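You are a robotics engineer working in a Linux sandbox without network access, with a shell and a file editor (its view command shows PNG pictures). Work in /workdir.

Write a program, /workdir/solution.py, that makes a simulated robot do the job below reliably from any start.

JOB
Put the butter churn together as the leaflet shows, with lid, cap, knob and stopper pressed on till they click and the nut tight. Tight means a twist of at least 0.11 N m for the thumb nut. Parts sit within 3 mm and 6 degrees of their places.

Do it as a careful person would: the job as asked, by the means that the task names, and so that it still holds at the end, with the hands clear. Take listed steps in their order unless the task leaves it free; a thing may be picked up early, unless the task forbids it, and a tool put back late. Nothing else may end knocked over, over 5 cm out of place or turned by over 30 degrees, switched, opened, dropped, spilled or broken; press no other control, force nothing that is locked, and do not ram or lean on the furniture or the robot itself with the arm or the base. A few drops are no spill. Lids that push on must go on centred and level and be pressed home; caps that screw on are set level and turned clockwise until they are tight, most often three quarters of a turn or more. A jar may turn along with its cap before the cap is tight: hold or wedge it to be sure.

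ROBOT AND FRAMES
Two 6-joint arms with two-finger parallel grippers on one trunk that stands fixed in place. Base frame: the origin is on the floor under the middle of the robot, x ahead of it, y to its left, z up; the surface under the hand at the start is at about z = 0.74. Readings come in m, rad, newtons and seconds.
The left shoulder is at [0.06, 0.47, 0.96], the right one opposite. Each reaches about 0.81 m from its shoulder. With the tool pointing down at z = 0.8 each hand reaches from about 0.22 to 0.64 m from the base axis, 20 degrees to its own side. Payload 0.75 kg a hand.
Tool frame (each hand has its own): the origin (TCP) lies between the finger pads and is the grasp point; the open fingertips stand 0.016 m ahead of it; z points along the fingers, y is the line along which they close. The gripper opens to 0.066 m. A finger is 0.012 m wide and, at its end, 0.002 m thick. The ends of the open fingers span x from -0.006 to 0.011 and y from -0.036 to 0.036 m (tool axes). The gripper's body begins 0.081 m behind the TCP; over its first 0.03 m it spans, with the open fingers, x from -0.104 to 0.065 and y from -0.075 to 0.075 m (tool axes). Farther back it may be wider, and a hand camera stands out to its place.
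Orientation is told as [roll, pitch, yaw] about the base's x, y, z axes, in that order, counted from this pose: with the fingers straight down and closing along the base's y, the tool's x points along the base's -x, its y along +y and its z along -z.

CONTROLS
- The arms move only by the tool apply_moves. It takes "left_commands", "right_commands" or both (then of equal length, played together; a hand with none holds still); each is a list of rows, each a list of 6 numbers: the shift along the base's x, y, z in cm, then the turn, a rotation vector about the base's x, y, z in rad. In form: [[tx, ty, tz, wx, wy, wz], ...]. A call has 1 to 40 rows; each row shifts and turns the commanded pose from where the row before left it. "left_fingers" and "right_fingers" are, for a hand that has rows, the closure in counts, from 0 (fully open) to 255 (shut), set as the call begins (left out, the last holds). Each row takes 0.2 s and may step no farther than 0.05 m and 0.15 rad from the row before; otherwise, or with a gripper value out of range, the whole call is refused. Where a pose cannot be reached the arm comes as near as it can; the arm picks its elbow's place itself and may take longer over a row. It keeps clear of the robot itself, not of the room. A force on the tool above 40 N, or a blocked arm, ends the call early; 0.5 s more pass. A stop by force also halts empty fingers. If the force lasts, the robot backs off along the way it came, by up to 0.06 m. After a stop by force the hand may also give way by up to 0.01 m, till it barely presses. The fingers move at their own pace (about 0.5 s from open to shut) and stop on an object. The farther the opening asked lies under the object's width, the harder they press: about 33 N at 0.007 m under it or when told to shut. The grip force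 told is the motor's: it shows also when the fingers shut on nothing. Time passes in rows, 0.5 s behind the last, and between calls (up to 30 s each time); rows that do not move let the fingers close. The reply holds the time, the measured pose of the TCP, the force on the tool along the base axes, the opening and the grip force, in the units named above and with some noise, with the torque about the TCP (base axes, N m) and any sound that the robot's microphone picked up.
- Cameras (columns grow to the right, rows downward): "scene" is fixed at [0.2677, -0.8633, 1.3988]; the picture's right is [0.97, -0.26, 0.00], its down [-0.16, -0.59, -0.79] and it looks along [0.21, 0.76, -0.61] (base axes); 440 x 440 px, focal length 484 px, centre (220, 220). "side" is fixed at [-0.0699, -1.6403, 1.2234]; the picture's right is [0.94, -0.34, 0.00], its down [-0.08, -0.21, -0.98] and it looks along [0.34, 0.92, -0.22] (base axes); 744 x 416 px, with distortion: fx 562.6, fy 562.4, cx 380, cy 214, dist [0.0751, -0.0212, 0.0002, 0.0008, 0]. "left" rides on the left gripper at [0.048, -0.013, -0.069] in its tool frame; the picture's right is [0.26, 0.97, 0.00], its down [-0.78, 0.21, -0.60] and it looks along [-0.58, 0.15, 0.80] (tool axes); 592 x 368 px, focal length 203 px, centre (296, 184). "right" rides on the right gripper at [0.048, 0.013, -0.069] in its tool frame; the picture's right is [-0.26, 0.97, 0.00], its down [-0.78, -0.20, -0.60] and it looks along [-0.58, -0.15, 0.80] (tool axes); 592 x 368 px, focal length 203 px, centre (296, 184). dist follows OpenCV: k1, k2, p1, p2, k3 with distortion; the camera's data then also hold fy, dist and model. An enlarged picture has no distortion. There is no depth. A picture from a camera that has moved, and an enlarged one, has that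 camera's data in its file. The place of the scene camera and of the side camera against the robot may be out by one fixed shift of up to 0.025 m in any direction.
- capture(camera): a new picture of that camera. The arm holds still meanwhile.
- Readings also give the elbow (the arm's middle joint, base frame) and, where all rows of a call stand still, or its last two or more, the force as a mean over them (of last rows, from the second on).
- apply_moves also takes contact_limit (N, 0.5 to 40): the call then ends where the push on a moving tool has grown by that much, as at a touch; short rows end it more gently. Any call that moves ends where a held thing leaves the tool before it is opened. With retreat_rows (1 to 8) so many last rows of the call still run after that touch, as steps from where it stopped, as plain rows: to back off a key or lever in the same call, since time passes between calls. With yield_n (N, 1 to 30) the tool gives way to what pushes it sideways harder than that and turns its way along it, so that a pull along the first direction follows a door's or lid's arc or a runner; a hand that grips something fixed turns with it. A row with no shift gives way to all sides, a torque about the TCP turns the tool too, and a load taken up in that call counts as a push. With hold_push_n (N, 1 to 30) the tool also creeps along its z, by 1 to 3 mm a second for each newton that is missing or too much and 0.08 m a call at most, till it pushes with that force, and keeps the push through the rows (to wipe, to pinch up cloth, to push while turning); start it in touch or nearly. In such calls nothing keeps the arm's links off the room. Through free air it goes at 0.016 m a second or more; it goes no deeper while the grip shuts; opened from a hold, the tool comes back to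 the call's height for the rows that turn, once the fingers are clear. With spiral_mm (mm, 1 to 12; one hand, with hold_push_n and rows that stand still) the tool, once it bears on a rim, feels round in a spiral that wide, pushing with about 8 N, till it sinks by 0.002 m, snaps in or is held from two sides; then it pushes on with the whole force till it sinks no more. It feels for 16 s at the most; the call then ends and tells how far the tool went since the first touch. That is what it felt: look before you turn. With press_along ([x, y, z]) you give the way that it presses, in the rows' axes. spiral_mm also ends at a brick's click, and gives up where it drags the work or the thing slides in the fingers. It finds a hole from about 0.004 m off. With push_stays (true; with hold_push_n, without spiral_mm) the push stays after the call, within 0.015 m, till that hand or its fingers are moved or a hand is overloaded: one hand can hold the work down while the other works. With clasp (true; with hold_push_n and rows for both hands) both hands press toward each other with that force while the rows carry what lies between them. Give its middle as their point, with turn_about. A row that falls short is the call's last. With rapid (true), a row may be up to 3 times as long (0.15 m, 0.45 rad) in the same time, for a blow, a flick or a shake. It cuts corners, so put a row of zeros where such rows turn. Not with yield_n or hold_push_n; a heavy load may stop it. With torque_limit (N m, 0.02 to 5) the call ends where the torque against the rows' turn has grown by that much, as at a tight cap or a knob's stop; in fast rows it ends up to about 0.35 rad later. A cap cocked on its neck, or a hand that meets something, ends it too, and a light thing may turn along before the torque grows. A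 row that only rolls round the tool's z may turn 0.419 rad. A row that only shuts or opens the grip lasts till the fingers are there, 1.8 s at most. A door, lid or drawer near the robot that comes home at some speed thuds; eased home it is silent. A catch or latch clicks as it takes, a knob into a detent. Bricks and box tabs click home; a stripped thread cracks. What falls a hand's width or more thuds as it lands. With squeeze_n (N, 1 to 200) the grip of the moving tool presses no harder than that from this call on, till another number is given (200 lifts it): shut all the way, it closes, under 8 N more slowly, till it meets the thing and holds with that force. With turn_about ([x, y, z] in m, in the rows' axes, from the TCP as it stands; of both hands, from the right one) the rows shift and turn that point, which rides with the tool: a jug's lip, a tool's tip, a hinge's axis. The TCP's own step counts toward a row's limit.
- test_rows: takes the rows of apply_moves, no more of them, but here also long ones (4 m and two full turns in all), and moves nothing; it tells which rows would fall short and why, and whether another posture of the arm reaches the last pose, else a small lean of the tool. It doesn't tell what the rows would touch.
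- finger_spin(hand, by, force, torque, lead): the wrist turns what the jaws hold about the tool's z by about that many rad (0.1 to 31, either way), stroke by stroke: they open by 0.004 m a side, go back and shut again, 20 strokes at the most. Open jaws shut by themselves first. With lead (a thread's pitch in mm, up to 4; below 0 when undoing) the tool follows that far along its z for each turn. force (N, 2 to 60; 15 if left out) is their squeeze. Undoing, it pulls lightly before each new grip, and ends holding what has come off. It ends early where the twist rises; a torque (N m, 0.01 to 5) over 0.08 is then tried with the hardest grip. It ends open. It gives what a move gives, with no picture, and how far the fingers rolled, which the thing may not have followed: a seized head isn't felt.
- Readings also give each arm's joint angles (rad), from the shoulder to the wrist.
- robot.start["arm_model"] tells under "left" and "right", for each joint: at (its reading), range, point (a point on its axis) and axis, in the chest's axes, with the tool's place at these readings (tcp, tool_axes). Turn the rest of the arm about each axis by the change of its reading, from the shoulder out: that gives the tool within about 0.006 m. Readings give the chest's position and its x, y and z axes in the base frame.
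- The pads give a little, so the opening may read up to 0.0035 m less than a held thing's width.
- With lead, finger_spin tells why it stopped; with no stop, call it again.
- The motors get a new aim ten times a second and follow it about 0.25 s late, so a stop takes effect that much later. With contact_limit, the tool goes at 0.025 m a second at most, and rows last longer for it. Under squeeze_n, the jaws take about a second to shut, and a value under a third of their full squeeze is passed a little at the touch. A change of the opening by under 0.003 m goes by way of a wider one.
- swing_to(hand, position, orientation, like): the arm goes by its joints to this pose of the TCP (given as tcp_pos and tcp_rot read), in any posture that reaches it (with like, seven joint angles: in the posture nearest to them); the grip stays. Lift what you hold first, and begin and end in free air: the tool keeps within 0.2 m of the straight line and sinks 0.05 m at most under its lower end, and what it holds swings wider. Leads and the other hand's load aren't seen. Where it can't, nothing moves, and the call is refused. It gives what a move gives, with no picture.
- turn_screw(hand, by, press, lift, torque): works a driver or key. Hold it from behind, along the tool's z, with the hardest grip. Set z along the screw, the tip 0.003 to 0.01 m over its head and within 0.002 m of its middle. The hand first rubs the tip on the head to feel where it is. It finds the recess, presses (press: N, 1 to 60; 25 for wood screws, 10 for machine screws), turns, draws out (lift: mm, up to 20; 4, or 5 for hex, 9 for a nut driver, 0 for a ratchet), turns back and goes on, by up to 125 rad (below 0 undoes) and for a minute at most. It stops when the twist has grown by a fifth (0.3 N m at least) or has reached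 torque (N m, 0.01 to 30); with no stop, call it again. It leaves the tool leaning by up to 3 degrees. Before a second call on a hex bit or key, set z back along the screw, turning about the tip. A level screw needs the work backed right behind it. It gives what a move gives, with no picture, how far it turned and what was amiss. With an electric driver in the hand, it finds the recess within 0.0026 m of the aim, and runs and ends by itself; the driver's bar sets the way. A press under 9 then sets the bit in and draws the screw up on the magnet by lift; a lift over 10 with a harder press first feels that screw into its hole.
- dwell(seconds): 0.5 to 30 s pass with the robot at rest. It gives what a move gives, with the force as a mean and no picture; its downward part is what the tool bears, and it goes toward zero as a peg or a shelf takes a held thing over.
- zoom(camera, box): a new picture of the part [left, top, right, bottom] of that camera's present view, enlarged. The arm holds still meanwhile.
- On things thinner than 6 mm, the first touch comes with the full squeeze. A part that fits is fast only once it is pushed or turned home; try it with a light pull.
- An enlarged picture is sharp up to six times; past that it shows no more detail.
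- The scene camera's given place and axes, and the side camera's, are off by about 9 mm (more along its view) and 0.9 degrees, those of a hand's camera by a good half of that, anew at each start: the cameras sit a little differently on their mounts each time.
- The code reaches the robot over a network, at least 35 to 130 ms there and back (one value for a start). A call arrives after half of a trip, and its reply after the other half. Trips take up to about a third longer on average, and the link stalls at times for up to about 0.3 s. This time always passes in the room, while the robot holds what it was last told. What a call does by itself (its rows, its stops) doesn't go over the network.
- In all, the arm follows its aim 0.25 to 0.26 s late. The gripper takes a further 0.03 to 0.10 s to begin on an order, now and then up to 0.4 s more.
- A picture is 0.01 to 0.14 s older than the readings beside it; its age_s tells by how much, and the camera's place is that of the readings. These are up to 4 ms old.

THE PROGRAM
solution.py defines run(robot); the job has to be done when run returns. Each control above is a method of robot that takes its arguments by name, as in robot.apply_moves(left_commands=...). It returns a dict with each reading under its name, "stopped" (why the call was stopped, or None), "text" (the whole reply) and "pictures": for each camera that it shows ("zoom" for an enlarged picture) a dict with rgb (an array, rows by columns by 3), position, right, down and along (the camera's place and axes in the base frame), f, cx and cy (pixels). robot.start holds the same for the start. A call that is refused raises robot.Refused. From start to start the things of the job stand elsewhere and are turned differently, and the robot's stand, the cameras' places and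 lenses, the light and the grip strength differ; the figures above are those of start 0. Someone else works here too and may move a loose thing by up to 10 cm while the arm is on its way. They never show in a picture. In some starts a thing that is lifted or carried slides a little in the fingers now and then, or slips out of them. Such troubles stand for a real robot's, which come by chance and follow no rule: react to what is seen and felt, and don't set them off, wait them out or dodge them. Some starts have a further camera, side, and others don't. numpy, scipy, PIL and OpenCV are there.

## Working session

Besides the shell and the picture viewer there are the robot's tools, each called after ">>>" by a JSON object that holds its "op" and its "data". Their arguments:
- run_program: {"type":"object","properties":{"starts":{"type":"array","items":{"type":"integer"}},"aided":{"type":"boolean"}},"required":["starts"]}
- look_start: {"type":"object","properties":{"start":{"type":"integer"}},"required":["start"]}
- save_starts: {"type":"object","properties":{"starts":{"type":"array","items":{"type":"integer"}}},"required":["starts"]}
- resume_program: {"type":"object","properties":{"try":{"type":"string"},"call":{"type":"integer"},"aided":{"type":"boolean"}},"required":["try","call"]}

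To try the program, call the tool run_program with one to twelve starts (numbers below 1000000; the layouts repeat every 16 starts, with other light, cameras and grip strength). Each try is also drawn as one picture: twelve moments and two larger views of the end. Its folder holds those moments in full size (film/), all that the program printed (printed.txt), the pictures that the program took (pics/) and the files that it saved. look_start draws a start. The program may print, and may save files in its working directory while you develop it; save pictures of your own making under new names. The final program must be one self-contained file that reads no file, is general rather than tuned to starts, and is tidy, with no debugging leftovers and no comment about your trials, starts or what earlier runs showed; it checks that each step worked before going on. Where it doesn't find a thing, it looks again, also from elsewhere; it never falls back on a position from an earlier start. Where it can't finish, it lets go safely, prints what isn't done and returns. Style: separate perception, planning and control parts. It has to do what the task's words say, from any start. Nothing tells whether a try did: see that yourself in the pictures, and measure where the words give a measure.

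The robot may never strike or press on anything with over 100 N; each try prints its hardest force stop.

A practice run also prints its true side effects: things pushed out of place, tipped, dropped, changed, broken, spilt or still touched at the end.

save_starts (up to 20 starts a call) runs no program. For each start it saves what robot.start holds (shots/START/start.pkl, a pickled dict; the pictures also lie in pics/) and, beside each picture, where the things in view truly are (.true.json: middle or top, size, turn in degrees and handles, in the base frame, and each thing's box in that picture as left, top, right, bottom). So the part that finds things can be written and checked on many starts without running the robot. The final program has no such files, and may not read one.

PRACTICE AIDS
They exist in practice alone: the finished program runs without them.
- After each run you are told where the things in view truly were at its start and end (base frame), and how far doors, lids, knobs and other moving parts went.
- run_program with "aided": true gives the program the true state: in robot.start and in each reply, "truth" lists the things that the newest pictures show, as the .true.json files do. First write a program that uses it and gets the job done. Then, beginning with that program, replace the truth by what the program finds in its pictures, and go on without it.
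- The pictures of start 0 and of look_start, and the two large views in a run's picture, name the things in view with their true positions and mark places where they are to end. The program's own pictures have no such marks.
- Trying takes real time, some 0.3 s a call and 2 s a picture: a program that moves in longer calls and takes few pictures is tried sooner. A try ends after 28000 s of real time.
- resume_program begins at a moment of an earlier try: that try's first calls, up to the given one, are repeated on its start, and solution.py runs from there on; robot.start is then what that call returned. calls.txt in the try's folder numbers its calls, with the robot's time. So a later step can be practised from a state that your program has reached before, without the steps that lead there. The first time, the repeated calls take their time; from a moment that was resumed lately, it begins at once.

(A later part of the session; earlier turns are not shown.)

```bash
cd /workdir; cat src/d_plan.py src/e_control.py
```

```text
# =============================================================================
# Planning
# =============================================================================

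def lattice(low, high, step):
    """Points on the faces of a box given in mm."""
    axes = [np.linspace(a, b, 2 + int((b - a) / step)) for a, b in zip(low, high)]
    points = np.array(list(itertools.product(*axes)))
    return points[np.any((points == low) | (points == high), axis=1)] * MM


HAND_BODY = np.vstack([lattice((-22, -75, -111), (22, 75, -81), 24), lattice((38, -22, -105), (76, 22, -60), 24),
                       lattice((-104, -22, -140), (-20, 22, -95), 24), lattice((-30, -35, -225), (30, 35, -111), 36)])


def finger_points(opening):
    rings = np.array([finger_ring(z, opening, side) for side in (-1, 1)
                      for z in (16, 10, 3, -5, -14, -24, -36, -48, -62)])
    return np.vstack([rings, (rings + np.roll(rings, 1, axis=1)) / 2]).reshape(-1, 3) * MM


class Room:
    """Where the parts are believed to be, and how much space is left round them.

    The hands keep off the robot's stand and off all that lies behind the farthest part, where the leaflet leans.
    """

    STAND_FRONT, STAND_TOP, BACK_SLOPE = 0.17, 0.85, 0.45

    def __init__(self):
        self.places, self.last_seen, self.built = {}, {}, []
        self.back = 0.6

    def update(self, part, frame):
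        """Notes a part's place; the parts of the churn move together."""
        if part in self.built:
            change = frame @ inverse(self.places[part])
            for other in self.built:
                self.places[other] = change @ self.places[other]
        self.places[part] = frame
        self.back = max(self.back, carry(frame, part.hull)[:, 0].max() + 0.035)

    def lose(self, part, point):
        self.places.pop(part, None)
        self.last_seen[part] = np.array(point)

    def neighbours(self, part, point, distance):
        return [other for other, frame in self.places.items()
                if other is not part and norm((frame[:3, 3] - point)[:2]) < distance + other.size / 2]

    def top_of_churn(self):
        return max(carry(self.places[part], part.hull)[:, 2].max() for part in self.built)

    def clearance(self, points, without=()):
        """The least distance from the points to anything but the table."""
        least = min(np.min(np.maximum(points[:, 0] - self.STAND_FRONT, points[:, 2] - self.STAND_TOP)),
                    np.min(self.back + self.BACK_SLOPE * (points[:, 2] - TABLE) - points[:, 0]))
        for part, frame in self.places.items():
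            local = (points - frame[:3, 3]) @ frame[:3, :3]
            local = local[np.abs(local - part.middle).max(axis=1) < part.size + 0.06][:, None]
            if len(local) and part not in without:
                out = np.linalg.norm(local[..., :2] - part.bulk[:, :2], axis=2) - part.bulk[:, 2]
                up = np.maximum(part.bulk[:, 3] - local[..., 2], local[..., 2] - part.bulk[:, 4])
                least = min(least, np.min(np.hypot(np.maximum(out, 0), np.maximum(up, 0))
                                          + np.minimum(np.maximum(out, up), 0)))
        return float(least)

    def hand_clearance(self, hand, opening, without=()):
        """The space round the fingers, and that round the hand's body less what it needs beyond them."""
        body = carry(hand, HAND_BODY)
        return min(self.clearance(carry(hand, finger_points(opening)), without),
                   self.clearance(body) - 0.006, body[:, 2].min() - BOARD - 0.012)

    def free_spot(self, part, spots, wanted):
        """The first of the spots on the table that has the wanted radius free for the part, or else the roomiest."""
        def space(spot):
            hulls = [carry(frame, other.hull) for other, frame in self.places.items() if other is not part]
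            return min([wanted] + [np.linalg.norm(hull[:, :2] - spot, axis=1).min() for hull in hulls])

        return max(spots, key=space)


def grip_pose(part, spin, lean):
    """The tool's pose in a part's frame, with the fingers leaning about the line on which they close.

    The nut is held on the axis of the wrist, all else in the middle of the fingertips.
    """
    rotation = turn(Z * spin) @ turn(Y * lean) @ TOOL_DOWN
    point = part.grip + Z * 4 * MM * abs(np.sin(lean))
    if part is JAR:
        point = turn(Z * spin) @ point
    return pose(point - rotation @ (FINGERTIP * Z if part is NUT and lean == 0 else FINGERTIP), rotation)


def standoff(part, grip, space):
    """The pose back along the fingers at which their tips leave that much space before the part."""
    return grip @ pose(-Z * (FINGERTIP[2] - carry(inverse(grip), part.hull)[:, 2].min() + space))


def meshing_turns(gear_turn):
    """Turns of the wheel on the lid at which its teeth mesh, with the crank over the lid and off the filler."""
    pitch = 2 * np.pi / WHEEL_TEETH
    tooth = wrap(gear_turn + np.pi / GEAR_TEETH, 2 * np.pi / GEAR_TEETH)
    turns = pitch / 2 - tooth * GEAR_TEETH / WHEEL_TEETH + pitch * np.arange(WHEEL_TEETH)
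    return [np.pi + angle for angle in turns if 38 * DEG < abs(wrap(angle)) < 66 * DEG]


def route(body, room, start, goal, points, partner, floor, without=(), margin=0.03):
    """Joint angles along a way between two tool poses, or None if there is no clear one.

    The points that ride with the tool keep off the room, off the other hand's points and above the floor.
    """
    first, last = body.solve(start), body.solve(goal)
    partner = cKDTree(partner)

    def space(q):
        _, places, tool = body.chain(q)
        riding = carry(tool, points)
        forearm = places[2] + np.linspace(0, 1, 7)[:, None] * (places[3] - places[2])
        return min(room.clearance(riding, without), room.clearance(forearm, without) - 0.035,
                   partner.query(riding, distance_upper_bound=0.05)[0].min() - 0.01)

    def height(q):
        return carry(body.forward(q), points)[:, 2].min() - floor + margin

    def steps(a, b):
        ends = [body.forward(q) for q in (a, b)]
        distance, angle = gap(*ends)
        elbow_step = 0.04 if min(map(body.slack, ends)) < 0.045 else 0.1
        count = int(max(distance / 0.02, angle / 0.1, np.abs(a - b).max() / 0.1, abs(a[2] - b[2]) / elbow_step)) + 1
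        return [a + (b - a) * k / count for k in range(1, count + 1)]

    def raised(tool, level, reach):
        place = body.shoulder + turn(Z * body.bearing(tool[:3, 3])) @ X * min(reach, body.reach(tool[:3, 3]))
        return body.solve(pose([*place[:2], max(level, tool[2, 3])], tool[:3, :3]), 0.02)

    def length(way):
        return sum(gap(body.forward(a), body.forward(b))[0] + 0.02 for a, b in zip(way, way[1:]))

    def lack_at(q):
        """Near its ends a way may be as tight as they are."""
        at = body.forward(q)[:3, 3]
        return max(min(margin, *(left[k] - 0.003 + 0.3 * norm((at - end)[:2]) for end, left in ends)) - measure(q)
                   for k, measure in enumerate((space, height)))

    ends = [(body.forward(q)[:3, 3], (space(q), height(q))) for q in (first, last)]
    ways = [[first, last]]
    for level, reach in itertools.product(np.arange(0.80, 1.16, 0.04), (1.0, 0.56, 0.5, 0.42, 0.33, 0.25)):
        a, b = raised(start, level, reach), raised(goal, level, reach)
        ways += [[first, *vias, last] for vias in ([a], [b], [a, b]) if all(q is not None for q in vias)]
    best, best_lack = None, 0.6 * margin
    for way in sorted(ways, key=length):
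        joints, lack = [q for a, b in zip(way, way[1:]) for q in steps(a, b)], 0.0
        for q in joints:
            lack = max(lack, lack_at(q))
            if lack >= best_lack:
                break
        if lack < best_lack:
            best, best_lack = joints, lack
        if lack <= 0:
            break
    if best_lack > 0: log('route lacks', round(best_lack, 4))  #dev
    return best


# =============================================================================
# Control
# =============================================================================

class Setback(Exception):
    """A step has not worked."""


class Missing(Setback):
    """A part is not where it was."""

    def __init__(self, part):
        super().__init__(f"the {part.name} is not where it was")
        self.part = part


class Link:
    """The robot's controls. A refusal becomes a setback, and the clicks that are heard are counted."""

    def __init__(self, robot):
        self.robot, self.start, self.clicks = robot, robot.start, 0

    def __getattr__(self, control):
        def call(**arguments):
            try:
                reply = getattr(self.robot, control)(**arguments)
            except self.robot.Refused as refusal:
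                raise Setback(f"{control} was refused: {refusal}") from refusal
            self.clicks += any(sound in str(reply.get("heard")) for sound in ("snap", "click"))
            return reply

        return call


class Arm:
    """One arm with its soft, sticking joints.

    A joint comes to rest off its command by its sag under gravity and by a dead
    band on the side it came from. Paths are commanded that much ahead, and what
    still differs is trimmed away by the readings.
    """

    STIFFNESS = np.array([43.0, 265.0, 227.0, 10.4, 37.0, 10.4])

    def __init__(self, robot, hand):
        self.robot, self.hand = robot, hand
        self.body = Kinematics(robot.start, hand)
        self.take(robot.start)
        self.start_afresh()

    def take(self, reply):
        key = self.hand + "_"
        self.q = self.body.joints_of(reply[key + "joint angles"])
        self.notice(pose(reply[key + "tcp_pos"],
                         Rotation.from_euler("xyz", reply[key + "tcp_rot"]).as_matrix() @ TOOL_DOWN))
        self.width = reply[key + "grip_width"]
        self.twisting = -float(np.dot(reply[key + "moment"], self.tool[:3, 2]))
        self.force = np.array(reply.get(key + "mean force", reply[key + "contact_force"]))  #dev
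        self.reply = reply

    def notice(self, tool):
        q = self.body.solve(tool)
        self.tool, self.q = tool, self.q if q is None else q

    def joints_for(self, tool):
        q = self.body.solve(tool)
        if q is None:
            raise Setback(f"the {self.hand} arm cannot reach that far")
        return q

    def start_afresh(self):
        """Takes the robot's command, which it does not tell, to be what holds the arm where it is."""
        self.way = np.zeros(6)
        self.shift, self.twist = np.zeros(3), np.eye(3)
        self.command = self.command_for(self.q)

    def sag_and_band(self, q):
        axes, places, tool = self.body.chain(q)
        weights = ((1.9, places[2], 2), (9.0, places[3], 3), (4.3, carry(tool, [-0.02, 0, -0.133]), 6))
        load = sum(weight * np.sum(np.cross(point - places, -Z) * axes, axis=1) * (np.arange(6) < joints)
                   for weight, point, joints in weights)
        return (-load * [0, 0.0038, 0.0017, 0.012, 0.009, 0],
                np.abs(load) * [0, 0.0017, 0.0017, 0, 0, 0] + [0.0019, 0.0085, 0, 0.0017, 0.0038, 0.002])

    def command_for(self, q, push=None):
        sag, band = self.sag_and_band(q)
        ahead = q + sag + self.way * band
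        if push is not None:
            ahead += self.body.jacobian(q).T @ push / self.STIFFNESS
        ahead[2] = max(ahead[2], self.body.crook + 0.05)
        command = self.body.forward(ahead)
        return pose(command[:3, 3] + self.shift, self.twist @ command[:3, :3])

    def play(self, commands, opening=None, **options):
        """Sends commanded poses as rows, splitting too long a step; tells whether a torque limit ended them."""
        rows = []
        for command in commands:
            shift = command[:3, 3] - self.command[:3, 3]
            twist = turn_vector(command[:3, :3] @ self.command[:3, :3].T)
            count = int(max(norm(shift) / 0.048, norm(twist) / 0.145)) + 1
            rows += [[float(v) for v in np.r_[shift * 100, twist] / count]] * count
            self.command = command
        if opening is not None:
            options[self.hand + "_fingers"] = int(np.clip(round(255 * (1 - opening / FULL_OPENING)), 0, 255))
        for first in range(0, len(rows), 40):
            self.take(self.robot.apply_moves(**{self.hand + "_commands": rows[first:first + 40]}, **options))
            if self.reply["stopped"]:
                self.start_afresh()
                self.command = self.tool.copy()
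                if "torque" not in self.reply["stopped"]:
                    raise Setback(self.reply["stopped"])
                return True
        return False

    def follow(self, joints, **options):
        commands, last = [], self.q
        for q in joints:
            moving = np.abs(q - last) > 0.0007
            self.way = np.where(moving, np.sign(q - last), self.way)
            last = np.where(moving, q, last)
            commands.append(self.command_for(q))
        return self.play(commands, **options)

    def line(self, start, goal, pace):
        distance, angle = gap(start, goal)
        count = int(max(distance / pace, angle / min(0.12, 8 * pace))) + 1
        shares = np.arange(1, count + 1) / count
        shares = np.r_[0.3 / count, shares[:-1], 1 - 0.4 / count, 1 - 0.12 / count, 1]
        return [self.joints_for(between(start, goal, share)) for share in shares]

    def move(self, *goals, pace=0.03, **options):
        joints, start = [], self.tool
        for goal in goals:
            joints += self.line(start, goal, pace)
            start = goal
        return self.follow(joints, **options)

    def learn(self, goal, gain):
        self.shift += gain * (goal[:3, 3] - self.tool[:3, 3])
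        self.twist = turn(gain * turn_vector(goal[:3, :3] @ self.tool[:3, :3].T)) @ self.twist

    def rebase(self):
        """Takes the present command to be the right one for where the arm is."""
        model = self.command_for(self.q)
        self.shift += self.command[:3, 3] - model[:3, 3]
        self.twist = self.command[:3, :3] @ model[:3, :3].T @ self.twist

    def ease_in(self, goal, onward=-Z, run_up=0.008):
        """Backs off and runs onto the goal, so that no joint has to break loose on the last millimetres."""
        q, behind = self.joints_for(goal), self.joints_for(shifted(goal, -onward * run_up))
        way = np.where(q - behind < -0.002, -1.0, 1.0)
        behind = q - way * np.maximum(np.abs(q - behind), [0.004, 0.012, 0.01, 0.006, 0.008, 0.008])
        self.way = -way
        back = self.command_for(behind)
        self.way = way
        end = self.command_for(q)
        self.play([back] * 2 + [between(back, end, share) for share in (0.35, 0.6, 0.8, 0.93, 1, 1)])
        self.learn(goal, 0.55)

    def relax(self):
        """Commands the place where the arm is, which takes the load off what it leans on."""
        self.way = np.zeros(6)
        end = self.command_for(self.q)
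        self.play([between(self.command, end, share) for share in (0.3, 0.6, 0.85, 1)])

    def press(self, force, rows=6, hold=2):
        """Bears down from where the arm is; each joint is commanded ahead by its share of the load."""
        q, push = self.q.copy(), np.r_[0, 0, -force, 0, 0, 0]
        rates = np.linalg.solve(self.body.jacobian(q), np.r_[-Z, 0, 0, 0])
        self.way = np.where(np.abs(rates) > 0.3, np.sign(rates), 0)
        end = self.command_for(q, push)
        return self.play([between(self.command, end, k / rows) for k in range(1, rows + 1)] + [end] * hold)

    def roll(self, angle, step=0.14, sink=0.0, **options):
        """Turns the wrist alone; sink is how far the tool goes along its fingers meanwhile."""
        count = int(abs(angle) / step) + 1
        self.way[5] = np.sign(angle)
        places = [self.q + np.eye(6)[5] * angle * k / count for k in range(count + 1)]
        models = [self.command_for(q) for q in places]
        shift = self.command[:3, 3] - models[0][:3, 3]
        twist = self.command[:3, :3] @ models[0][:3, :3].T
        return self.play([pose(model[:3, 3] + shift + self.tool[:3, 2] * sink * k / count, twist @ model[:3, :3])
                          for k, model in enumerate(models)][1:], **options)

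    def grip(self, opening, rows=4, **options):
        return self.play([self.command] * rows, opening, **options)
```

```bash
cd /workdir; cat src/f_hand.py; sed -n 1,178p src/a_geometry.py | grep -n "def \|^class \|^[A-Z_]* = " 
```

```text
class Hand:
    """An arm with its camera and what it holds: looking, picking up, lining up and setting down."""

    def __init__(self, robot, name, room):
        self.name, self.room = name, room
        self.arm = Arm(robot, name)
        self.body = self.arm.body
        self.camera = HandCamera(robot, self.arm)
        self.side = np.sign(self.body.shoulder[1])
        self.part, self.held, self.partner = None, None, None

    @property
    def pose(self):
        return self.camera.hand

    @property
    def load(self):
        """The pose of the held part."""
        return self.pose @ self.held

    # ---- moving ----

    def joints(self, hand, slack=0.02):
        return self.body.solve(self.camera.as_read(hand), slack)

    def can_reach(self, *hands, slack=0.015):
        return all(self.joints(hand, slack) is not None for hand in hands)

    def move(self, *hands, pace=0.008):
        self.arm.move(*map(self.camera.as_read, hands), pace=pace)

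    def ease_in(self, hand, onward=-Z):
        self.arm.ease_in(self.camera.as_read(hand), onward)

    def bulk(self, opening=0.0):
        points = [HAND_BODY, finger_points(max(self.arm.width, opening))[::2]]
        return np.vstack(points + ([carry(self.held, self.part.hull)] if self.part else []))

    def travel(self, hand, without=(), opening=None):
        """Goes to a pose by a clear way. The glass is carried low, all else above the small parts."""
        goal = self.camera.as_read(hand)
        self.arm.joints_for(goal)
        joints = route(self.body, self.room, self.arm.tool, goal, self.bulk(opening or 0.0),
                       carry(self.partner.pose, self.partner.bulk()), BOARD + (0.02 if self.part is JAR else 0.055),
                       without)
        if joints is None:
            raise Setback(f"the {self.name} hand has no clear way")
        before = joints[-2] if len(joints) > 1 else self.arm.q
        ending = [before + share * (joints[-1] - before) for share in (0.6, 0.88, 1)]
        self.arm.follow([(2 * self.arm.q + joints[0]) / 3] + joints[:-1] + ending, opening=opening)
        self.arm.learn(goal, 0.25)

    def park(self):
        rest = pose((0.3, 0.47 * self.side, 1.04), tool_rotation(0))
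        if gap(rest, self.pose)[0] > 0.03:
            self.travel(rest)

    def back_off(self, distance):
        """Draws the fingers back the way they point, as far as the arm allows."""
        for share in (1.0, 0.6, 0.3):
            goal = self.pose @ pose(-Z * distance * share) if self.part is None else shifted(self.pose, Z * distance * share)
            if self.can_reach(goal, slack=0.0):
                return self.move(goal)

    def steer(self, goal, tolerance, onward=-Z, tries=5):
        """Eases onto the pose that goal measures anew each time, till the fingertips are within tolerance (mm)."""
        for attempt in range(tries + 1):
            hand = goal()
            miss = np.abs(carry(inverse(hand) @ self.pose, FINGERTIP) - FINGERTIP) / MM / tolerance
            log('  miss', (carry(inverse(hand) @ self.pose, FINGERTIP) - FINGERTIP) / MM, round(gap(hand, self.pose)[1] / DEG, 1))  #dev
            if miss.max() < 1 + 0.15 * attempt and gap(hand, self.pose)[1] < (1.2 + 0.3 * attempt) * DEG:
                return
            if attempt < tries:
                self.ease_in(hand, onward)
        if miss.max() > 2.5:
            raise Setback(f"the {self.name} hand does not come to its place")

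    def best_of(self, hands, opening, lift=0.03, without=(), roll=0.0):
        """The number of the pose that suits the arm best and leaves the hand room."""
        costs = []
        for hand in hands:
            q = self.joints(hand)
            space = -1 if q is None else self.room.hand_clearance(hand, opening, without)
            costs.append(0.3 * abs(q[5] - roll) + abs(q[3]) + 0.5 * abs(q[4] - 1.4) + 200 * max(0.0, 0.008 - space)
                         if space > 0 and self.can_reach(shifted(hand, Z * lift)) else np.inf)
        if min(costs) == np.inf:
            raise Setback(f"the {self.name} hand has no room there")
        return int(np.argmin(costs))

    # ---- looking ----

    def calibrate(self):
        sights = []
        for opening in (0.016, 0.04, FULL_OPENING):
            self.arm.grip(opening)
            sights = self.camera.finger_views() + sights
        return self.camera.calibrate(sights)

    def screens(self, part, point, hand=None, distance=0.06):
        """What may hide a part at a point: the parts near it and the one in the hand."""
        screens = [(other.shape, self.room.places[other]) for other in self.room.neighbours(part, point, distance)]
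        if self.part and self.part is not part:
            screens.append((self.part.shape, (self.pose if hand is None else hand) @ self.held))
        return screens

    def doubt_from(self, hand, part, point):
        """How uncertain a point of a part would be, measured with the hand in a pose."""
        frame = self.room.places[part]
        if not self.can_reach(hand, slack=0.02):
            return np.inf
        return self.camera.foresee(part.shape, frame, hand, self.screens(part, frame[:3, 3], hand), point)

    def viewpoint(self, part, point, hand):
        """A pose beside the given one from which a point of a part is measured well."""
        shifts = [way * offset for offset in (0.0, 0.03, 0.05) for way in circle(12 if offset else 1)]
        return shifted(hand, min(shifts, key=lambda shift: self.doubt_from(shifted(hand, shift), part, point)
                                 + 0.004 * norm(shift)))

    def measure(self, part, guesses, radius, depth=3 * MM, freedom=(10 * MM, 0.08, 0.2)):
        """Fits a part that is within the radius of one of the guesses."""
        depths = np.linspace(-depth, depth, 1 + 2 * int(np.ceil(depth / (6 * MM))))
        fit = self.camera.locate(part.shape, guesses, radius, freedom, depths, self.screens(part, guesses[0][:3, 3]))
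        if not part.period:
            fit.frame[:3, :3] = turn_onto(guesses[0][:3, 2], fit.frame[:3, 2]) @ guesses[0][:3, :3]
        return fit

    def identify(self, part, guesses, radius, depth):
        """Fits a part near the guesses, also where it leans on an edge or has fallen over."""
        freedom = (20 * MM, 0.2, 0.3)
        best = self.measure(part, guesses, radius, depth, freedom)
        if best.merit < SURE and part not in (JAR, LID):
            frame = best.frame if best.merit > 0.2 else guesses[0]
            point = carry(frame, Z * part.mark[0])
            upright = spun(heading(frame[:3, 0]), point - Z * part.mark[0])
            stances = [leaning_poses(part, upright, (14, 28))]
            if part.lies:
                stances.append(fallen_poses(part, point + Z * (part.mark[0] + part.lowest(frame) - point[2])))
            for poses in stances:
                fit = self.measure(part, poses, radius if part.size > 0.1 else min(radius, 0.02), 0.0, freedom)
                if fit.merit > best.merit + 0.04:
                    best = fit
        return best

    def accept(self, part, fit, least=FOUND):
        """Takes a fit for the part's place, and an upright part as a plumb line."""
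        log('sight', part.name, f'{fit.score:.2f} {fit.colour:.2f} n{fit.count}', fmt(fit.frame), f'v{DEV["n"]}')  #dev
        if fit.merit < least:
            raise Missing(part)
        if fit.score > 0.5 and angle_between(fit.frame[:3, 2], Z) < 7 * DEG:
            self.camera.level(fit, 1.0 if part.size > 0.05 else 0.5)
        self.room.update(part, fit.frame)
        return fit.frame

    def sight(self, part, radius):
        """Measures a part that is within the radius of where the room has it."""
        frame, roughly = self.room.places[part], radius > 0.01
        return self.accept(part, self.measure(part, spun_poses(part, frame) if roughly else [frame], radius,
                                              12 * MM if roughly else 3 * MM))

    def track(self, part):
        """Follows a part that has hardly moved, even where little of it shows."""
        frame = self.room.places[part]
        fit = self.camera.track(part.shape, frame, self.screens(part, frame[:3, 3]))
        log('track', part.name, f'{fit.score:.2f} {fit.colour:.2f} n{fit.count}', fmt(fit.frame), f'v{DEV["n"]}')  #dev
        if fit.score < 0.4 or fit.count < 25:
            raise Setback(f"the {part.name} has shifted")
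        self.room.update(part, fit.frame)
        return fit.frame

    # ---- picking up ----

    @staticmethod
    def opening_for(part):
        return max(part.width + 0.022, 0.036)

    def grips(self, part, frame):
        """The ways to take a part, as (cost, grip), cheapest first."""
        found = []
        for spin, lean in itertools.product(part.turns, np.arange(-8, 9) * 10 * DEG):
            grip = grip_pose(part, spin, lean)
            hand = frame @ grip
            slant = angle_between(hand[:3, 2], -Z)
            q = self.joints(hand) if slant < 1.0 else None
            if q is not None and self.can_reach(shifted(hand, Z * 0.03)):
                cost = 2 * abs(lean) + 0.5 * (lean != 0) + 0.5 * slant + 0.12 * abs(q[5]) + 0.3 * abs(q[3])
                found.append((cost + 3 * abs(hand[2, 1]) + 35 * max(0.0, 0.045 - self.body.slack(hand)), grip))
        return sorted(found, key=lambda option: option[0])

    def best_grip(self, part, ground=None):
        """The cheapest grip with room for the hand, and its cost. With the ground given, board edges count too."""
        frame, opening = self.room.places[part], self.opening_for(part)
        best = (np.inf, None)
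        for cost, grip in self.grips(part, frame):
            if cost > best[0]:
                break
            way_in = [frame @ grip, frame @ grip @ pose(-Z * 0.025), frame @ standoff(part, grip, 0.028)]
            space = min(self.room.hand_clearance(hand, opening, [part]) for hand in way_in)
            tips = carry(way_in[0], [FINGERTIP + (x, side * (part.width + share * (opening - part.width)) / 2, 0)
                                     for x in (-0.006, 0.006) for side in (-1, 1) for share in (0.4, 0.8, 1.3)])
            over = tips[:, 2].min() - part.lowest(frame)
            cost += 60 * max(0.0, 0.016 - space) + 300 * max(0.0, 0.001 - over)
            if ground and over < BOARD - TABLE + 0.002:
                round_it = carry(frame, part.middle) + circle(16) * (part.size / 2 + 0.004)
                cost += 6 * ground.share("green", tips) * (ground.share("green", round_it) < 0.6)
            if space > 0.003 and cost < best[0] and self.can_reach(way_in[-1]):
                best = (cost, grip)
        return best

    def grip_for(self, part, ground=None):
        grip = self.best_grip(part, ground)[1]
        if grip is None:
            raise Setback(f"the {self.name} hand cannot take the {part.name}")
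        return grip

    def pick(self, part):
        places, grip = self.room.places, self.grip_for(part)
        above = next(hand for hand in (places[part] @ standoff(part, grip, space) for space in (0.07, 0.05, 0.028))
                     if self.can_reach(hand))
        self.travel(above, opening=FULL_OPENING)
        self.accept(part, self.identify(part, spun_poses(part, places[part]), 0.04, 12 * MM))
        for other in self.room.neighbours(part, places[part][:3, 3], 0.11):
            fit = self.measure(other, spun_poses(other, places[other]), 0.035, 6 * MM)
            if fit.merit > SURE:
                self.room.update(other, fit.frame)
        foot = np.r_[places[part][:2, 3], part.lowest(places[part]) + 0.004]
        grip = self.grip_for(part, Survey(self.camera.view([foot], 0.05, [(part.shape, places[part])]), foot, 0.06))
        near = standoff(part, grip, 0.008)
        self.travel(places[part] @ near, opening=self.opening_for(part))
        self.sight(part, 0.012)
        self.move(places[part] @ near, places[part] @ grip @ pose(-Z * 0.001))
        self.steer(lambda: self.sight(part, 0.005) @ grip, np.array([1.0, 1.5, 1.3]) * (3 if part is JAR else 1),
                   self.pose[:3, 2])
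        self.part, self.held = part, inverse(self.pose) @ places.pop(part)
        self.arm.grip(part.width + 0.008, 2)
        self.arm.grip(0.0, 5)
        log('  gripped', self.arm.width, self.arm.reply[self.name + '_grip_force'], fmt(self.held))  #dev
        self.move(shifted(self.pose, Z * 0.025), pace=0.005)
        self.check_load()

    # ---- holding ----

    def holds(self):
        return self.part is not None and self.arm.width > 0.35 * self.part.width

    def lean(self):
        """The angle between the fingers and the held part's axis."""
        return angle_between(self.held[:3, 2], -Z)

    def check_load(self):
        """Measures how the part sits in the fingers; gives how far its foot has moved in them."""
        part, before = self.part, self.held
        if not self.holds():
            raise Setback(f"the {part.name} is not in the hand")
        fit = self.measure(part, [self.load], 0.006, freedom=(5 * MM, 0.1, 0.1))
        if fit.merit < 0.45:
            swung = [turned_about(self.load, turn(self.pose[:3, 1] * angle * DEG), carry(self.pose, FINGERTIP))
                     for angle in (0, -8, 8, -16, 16, -26, 26, -38, 38)]
            fit = max(fit, self.measure(part, swung, 0.015, 10 * MM), key=lambda f: f.merit)
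        log('  load', f'{fit.score:.2f} {fit.colour:.2f}', fmt(inverse(fit.hand) @ fit.frame), self.arm.width, f'v{DEV["n"]}')  #dev
        if fit.merit < 0.25:
            raise Setback(f"the {part.name} cannot be made out in the hand")
        self.held = inverse(fit.hand) @ fit.frame
        return gap(before, self.held)[0]

    # ---- setting down ----

    def hand_for(self, frame):
        """The hand's pose that puts the held part in a frame; a round part keeps its present turn."""
        if not self.part.period:
            frame = pose(frame[:3, 3], turn_onto(self.load[:3, 2], frame[:3, 2]) @ self.load[:3, :3])
        return frame @ inverse(self.held)

    def placing(self, frames, lift=0.03, without=(), roll=0.0):
        """Of the frames the part may be put in, the one that suits the arm best."""
        return frames[self.best_of([frame @ inverse(self.held) for frame in frames], self.part.width + 0.012,
                                   lift, without, roll)]

    def line_up(self, aim, tolerance=0.8):
        """Brings the held part to the frame that aim measures, and makes sure that it has not slid meanwhile."""
        for _ in range(3):
            self.steer(lambda: self.hand_for(aim()), np.array([tolerance, tolerance, 2.0]))
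            if self.check_load() < tolerance * MM:
                break
        self.arm.rebase()

    def lower(self, frame, step=0.008):
        """Takes the held part straight down to a frame; gives the height at which something holds it up."""
        while True:
            height = self.load[2, 3] - frame[2, 3]
            down = min(height + 0.002, step)
            self.move(self.hand_for(shifted(frame, Z * (height - down))), pace=0.002)
            left = self.load[2, 3] - frame[2, 3]
            log('  lower', round(down * 1e3, 1), (self.load[:3, 3] - frame[:3, 3]) * 1e3, self.arm.force)  #dev
            if left < 0.0003 or height - left < 0.25 * down:
                return left

    def press_home(self, clicks, forces):
        """Bears down harder and harder till more than so many clicks have been heard."""
        for force in forces:
            if self.arm.robot.clicks > clicks:
                break
            self.arm.press(force)
            log('  press', force, self.arm.force, self.pose[:3, 3] * 1e3)  #dev
        self.arm.relax()

    def let_go(self, space=0.02):
        part, held = self.part, self.held
        self.arm.relax()
        self.room.places[part], self.part = self.load, None
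        self.arm.grip(part.width + 0.010)
        self.back_off(gap(inverse(held), standoff(part, inverse(held), space))[0])

    def set_down(self, spot):
        part = self.part
        frame = self.placing([spun(angle, (*spot, TABLE)) for angle in ALL_ROUND])
        self.travel(shifted(frame, Z * 0.025) @ inverse(self.held))
        self.check_load()
        self.arm.rebase()
        self.move(self.hand_for(shifted(frame, Z * 0.008)), pace=0.004)
        self.lower(shifted(frame, -Z * 0.016), 0.005)
        self.let_go()
        self.sight(part, 0.015)

    def regain(self):
        """After a setback: notes what has been lost, lets go of anything fixed and draws back."""
        self.arm.relax()
        if self.part and not self.holds():
            self.room.lose(self.part, self.load[:3, 3])
            self.part = None
        if self.part is None and self.arm.width < 0.036:
            self.arm.grip(self.arm.width + 0.012)
        if self.pose[2, 3] < 1.0:
            self.back_off(0.05)
19:MM = 1e-3
20:DEG = np.pi / 180
22:TOOL_DOWN = np.diag([-1.0, 1.0, -1.0])
23:ALL_ROUND = np.arange(0, 360, 15) * DEG
26:def unit(v):
31:def norm(v):
35:def turn(vector):
39:def turn_vector(matrix):
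43:def turn_onto(a, b):
51:def angle_between(a, b):
55:def wrap(angle, period=2 * np.pi):
59:def heading(v):
63:def pose(position=(0, 0, 0), rotation=None):
71:def spun(angle, position=(0, 0, 0)):
75:def inverse(frame):
79:def carry(frame, points):
83:def shifted(frame, shift):
87:def turned_about(frame, rotation, pivot):
91:def between(a, b, share):
96:def gap(a, b):
101:def tool_rotation(bearing, tilt=0.0, roll=0.0):
106:class Kinematics:
112:    def __init__(self, start, hand):
125:    def joints_of(self, angles):
128:    def angles_of(self, q):
131:    def bearing(self, point):
134:    def reach(self, point):
137:    def slack(self, tool):
141:    def chain(self, q):
153:    def forward(self, q):
156:    def jacobian(self, q):
160:    def solve(self, tool, slack=0.0):
```

```bash
cd /workdir; ls runs/033_start1 | head -30; python3 tools.py tmp/a.png 3 0.75 runs/033_start1/s*.jpg; cat tools.py; cat shots/1/pics/000_scene.true.json | head -c 2500
```

```text
calls.txt
ck_survey.pkl
film
film.png
log.txt
pics
printed.txt
s022.jpg
s033.jpg
s054.jpg
s076.jpg
s086.jpg
s112.jpg
s154.jpg
s165.jpg
s199.jpg
s234.jpg
s248.jpg
s268.jpg
s283.jpg
s287.jpg
solution.py
v001.jpg
v002.jpg
v003.jpg
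v004.jpg
v005.jpg
v006.jpg
v007.jpg
v008.jpg
import sys, numpy as np
from PIL import Image, ImageDraw
def sheet(files, out, cols=3, scale=1.0, label=True):
    ims=[Image.open(f).convert('RGB') if isinstance(f,str) else Image.fromarray(f) for f in files]
    ims=[i.resize((int(i.width*scale),int(i.height*scale)),Image.LANCZOS) for i in ims]
    w=max(i.width for i in ims); h=max(i.height for i in ims)
    rows=(len(ims)+cols-1)//cols
    S=Image.new('RGB',(w*cols,h*rows))
    for k,i in enumerate(ims):
        if label:
            d=ImageDraw.Draw(i); t=files[k].split('/')[-1] if isinstance(files[k],str) else str(k)
            if isinstance(files[k],str) and files[k].startswith('shots'): t=files[k].split('/')[1]+' '+t
            d.rectangle([0,0,6*len(t)+4,12],fill=(0,0,0)); d.text((2,0),t,fill=(255,255,0))
        S.paste(i,((k%cols)*w,(k//cols)*h))
    S.save(out)
if __name__=='__main__':
    sheet(sys.argv[4:], sys.argv[1], int(sys.argv[2]), float(sys.argv[3]))

def plot(panels,out,w=600,h=300,cols=3):
    import cv2
    ims=[]
    for title,ys in panels:
        im=np.full((h,w,3),255,np.uint8); ys=[np.asarray(y,float) for y in ys]; lo=min(y.min() for y in ys); hi=max(y.max() for y in ys)+1e-9
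        for y,c in zip(ys,[(0,0,0),(255,0,0),(0,160,0),(0,0,255),(200,0,200),(0,180,180),(230,140,0)]):
            P=np.c_[np.linspace(5,w-5,len(y)),h-10-(y-lo)/(hi-lo)*(h-30)].astype(np.int32); cv2.polylines(im,[P],False,c,1,cv2.LINE_AA)
            for p in P: cv2.circle(im,tuple(int(v) for v in p),2,c,-1)
        cv2.putText(im,f'{title} [{lo:.2f},{hi:.2f}]',(30,14),0,.5,(0,0,0)); cv2.rectangle(im,(0,0),(w-1,h-1),(0,0,0)); ims.append(im)
    sheet(ims,out,cols,1,False)
{"time_s": 0.0, "things": [{"name": "churn jar", "centre": [0.62, -0.094, 0.805], "size": [0.111, 0.111, 0.13], "yaw": -51.0, "tilt": 0, "foot_top_z": [0.74, 0.87], "box": [243, 167, 290, 235]}, {"name": "churn paddle", "centre": [0.465, -0.033, 0.814], "size": [0.082, 0.082, 0.148], "yaw": 102.0, "tilt": 0, "foot_top_z": [0.74, 0.888], "box": [184, 177, 213, 225]}, {"name": "small gear", "centre": [0.471, -0.328, 0.753], "size": [0.027, 0.027, 0.01], "yaw": 141.0, "tilt": 0, "foot_top_z": [0.748, 0.757], "box": [249, 294, 261, 306]}, {"name": "crank wheel", "centre": [0.661, -0.487, 0.771], "size": [0.086, 0.055, 0.046], "yaw": -104.0, "tilt": 0, "foot_top_z": [0.748, 0.794], "box": [353, 305, 383, 333]}, {"name": "churn lid", "centre": [0.44, 0.326, 0.777], "size": [0.116, 0.116, 0.058], "yaw": 58.0, "tilt": 0, "foot_top_z": [0.748, 0.805], "box": [122, 136, 158, 159]}, {"name": "shaft cap", "centre": [0.607, -0.574, 0.754], "size": [0.016, 0.016, 0.013], "yaw": 29.0, "tilt": 0, "foot_top_z": [0.748, 0.761], "box": [369, 359, 378, 369]}, {"name": "thumb nut", "centre": [0.42, -0.29, 0.751], "size": [0.027, 0.026, 0.012], "yaw": -47.0, "tilt": 23, "foot_top_z": [0.738, 0.763], "box": [220, 291, 233, 301]}, {"name": "crank knob", "centre": [0.658, -0.207, 0.756], "size": [0.019, 0.019, 0.032], "yaw": 104.0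, "tilt": 0, "foot_top_z": [0.74, 0.772], "box": [296, 233, 305, 247]}, {"name": "filler stopper", "centre": [0.642, -0.347, 0.759], "size": [0.026, 0.026, 0.022], "yaw": 122.0, "tilt": 0, "foot_top_z": [0.748, 0.77], "box": [321, 272, 333, 285]}, {"name": "parts board", "centre": [0.536, 0.21, 0.753], "size": [0.3, 0.3, 0.026], "yaw": -92.0, "tilt": 0, "foot_top_z": [0.74, 0.766], "box": [127, 126, 257, 209]}]}
```

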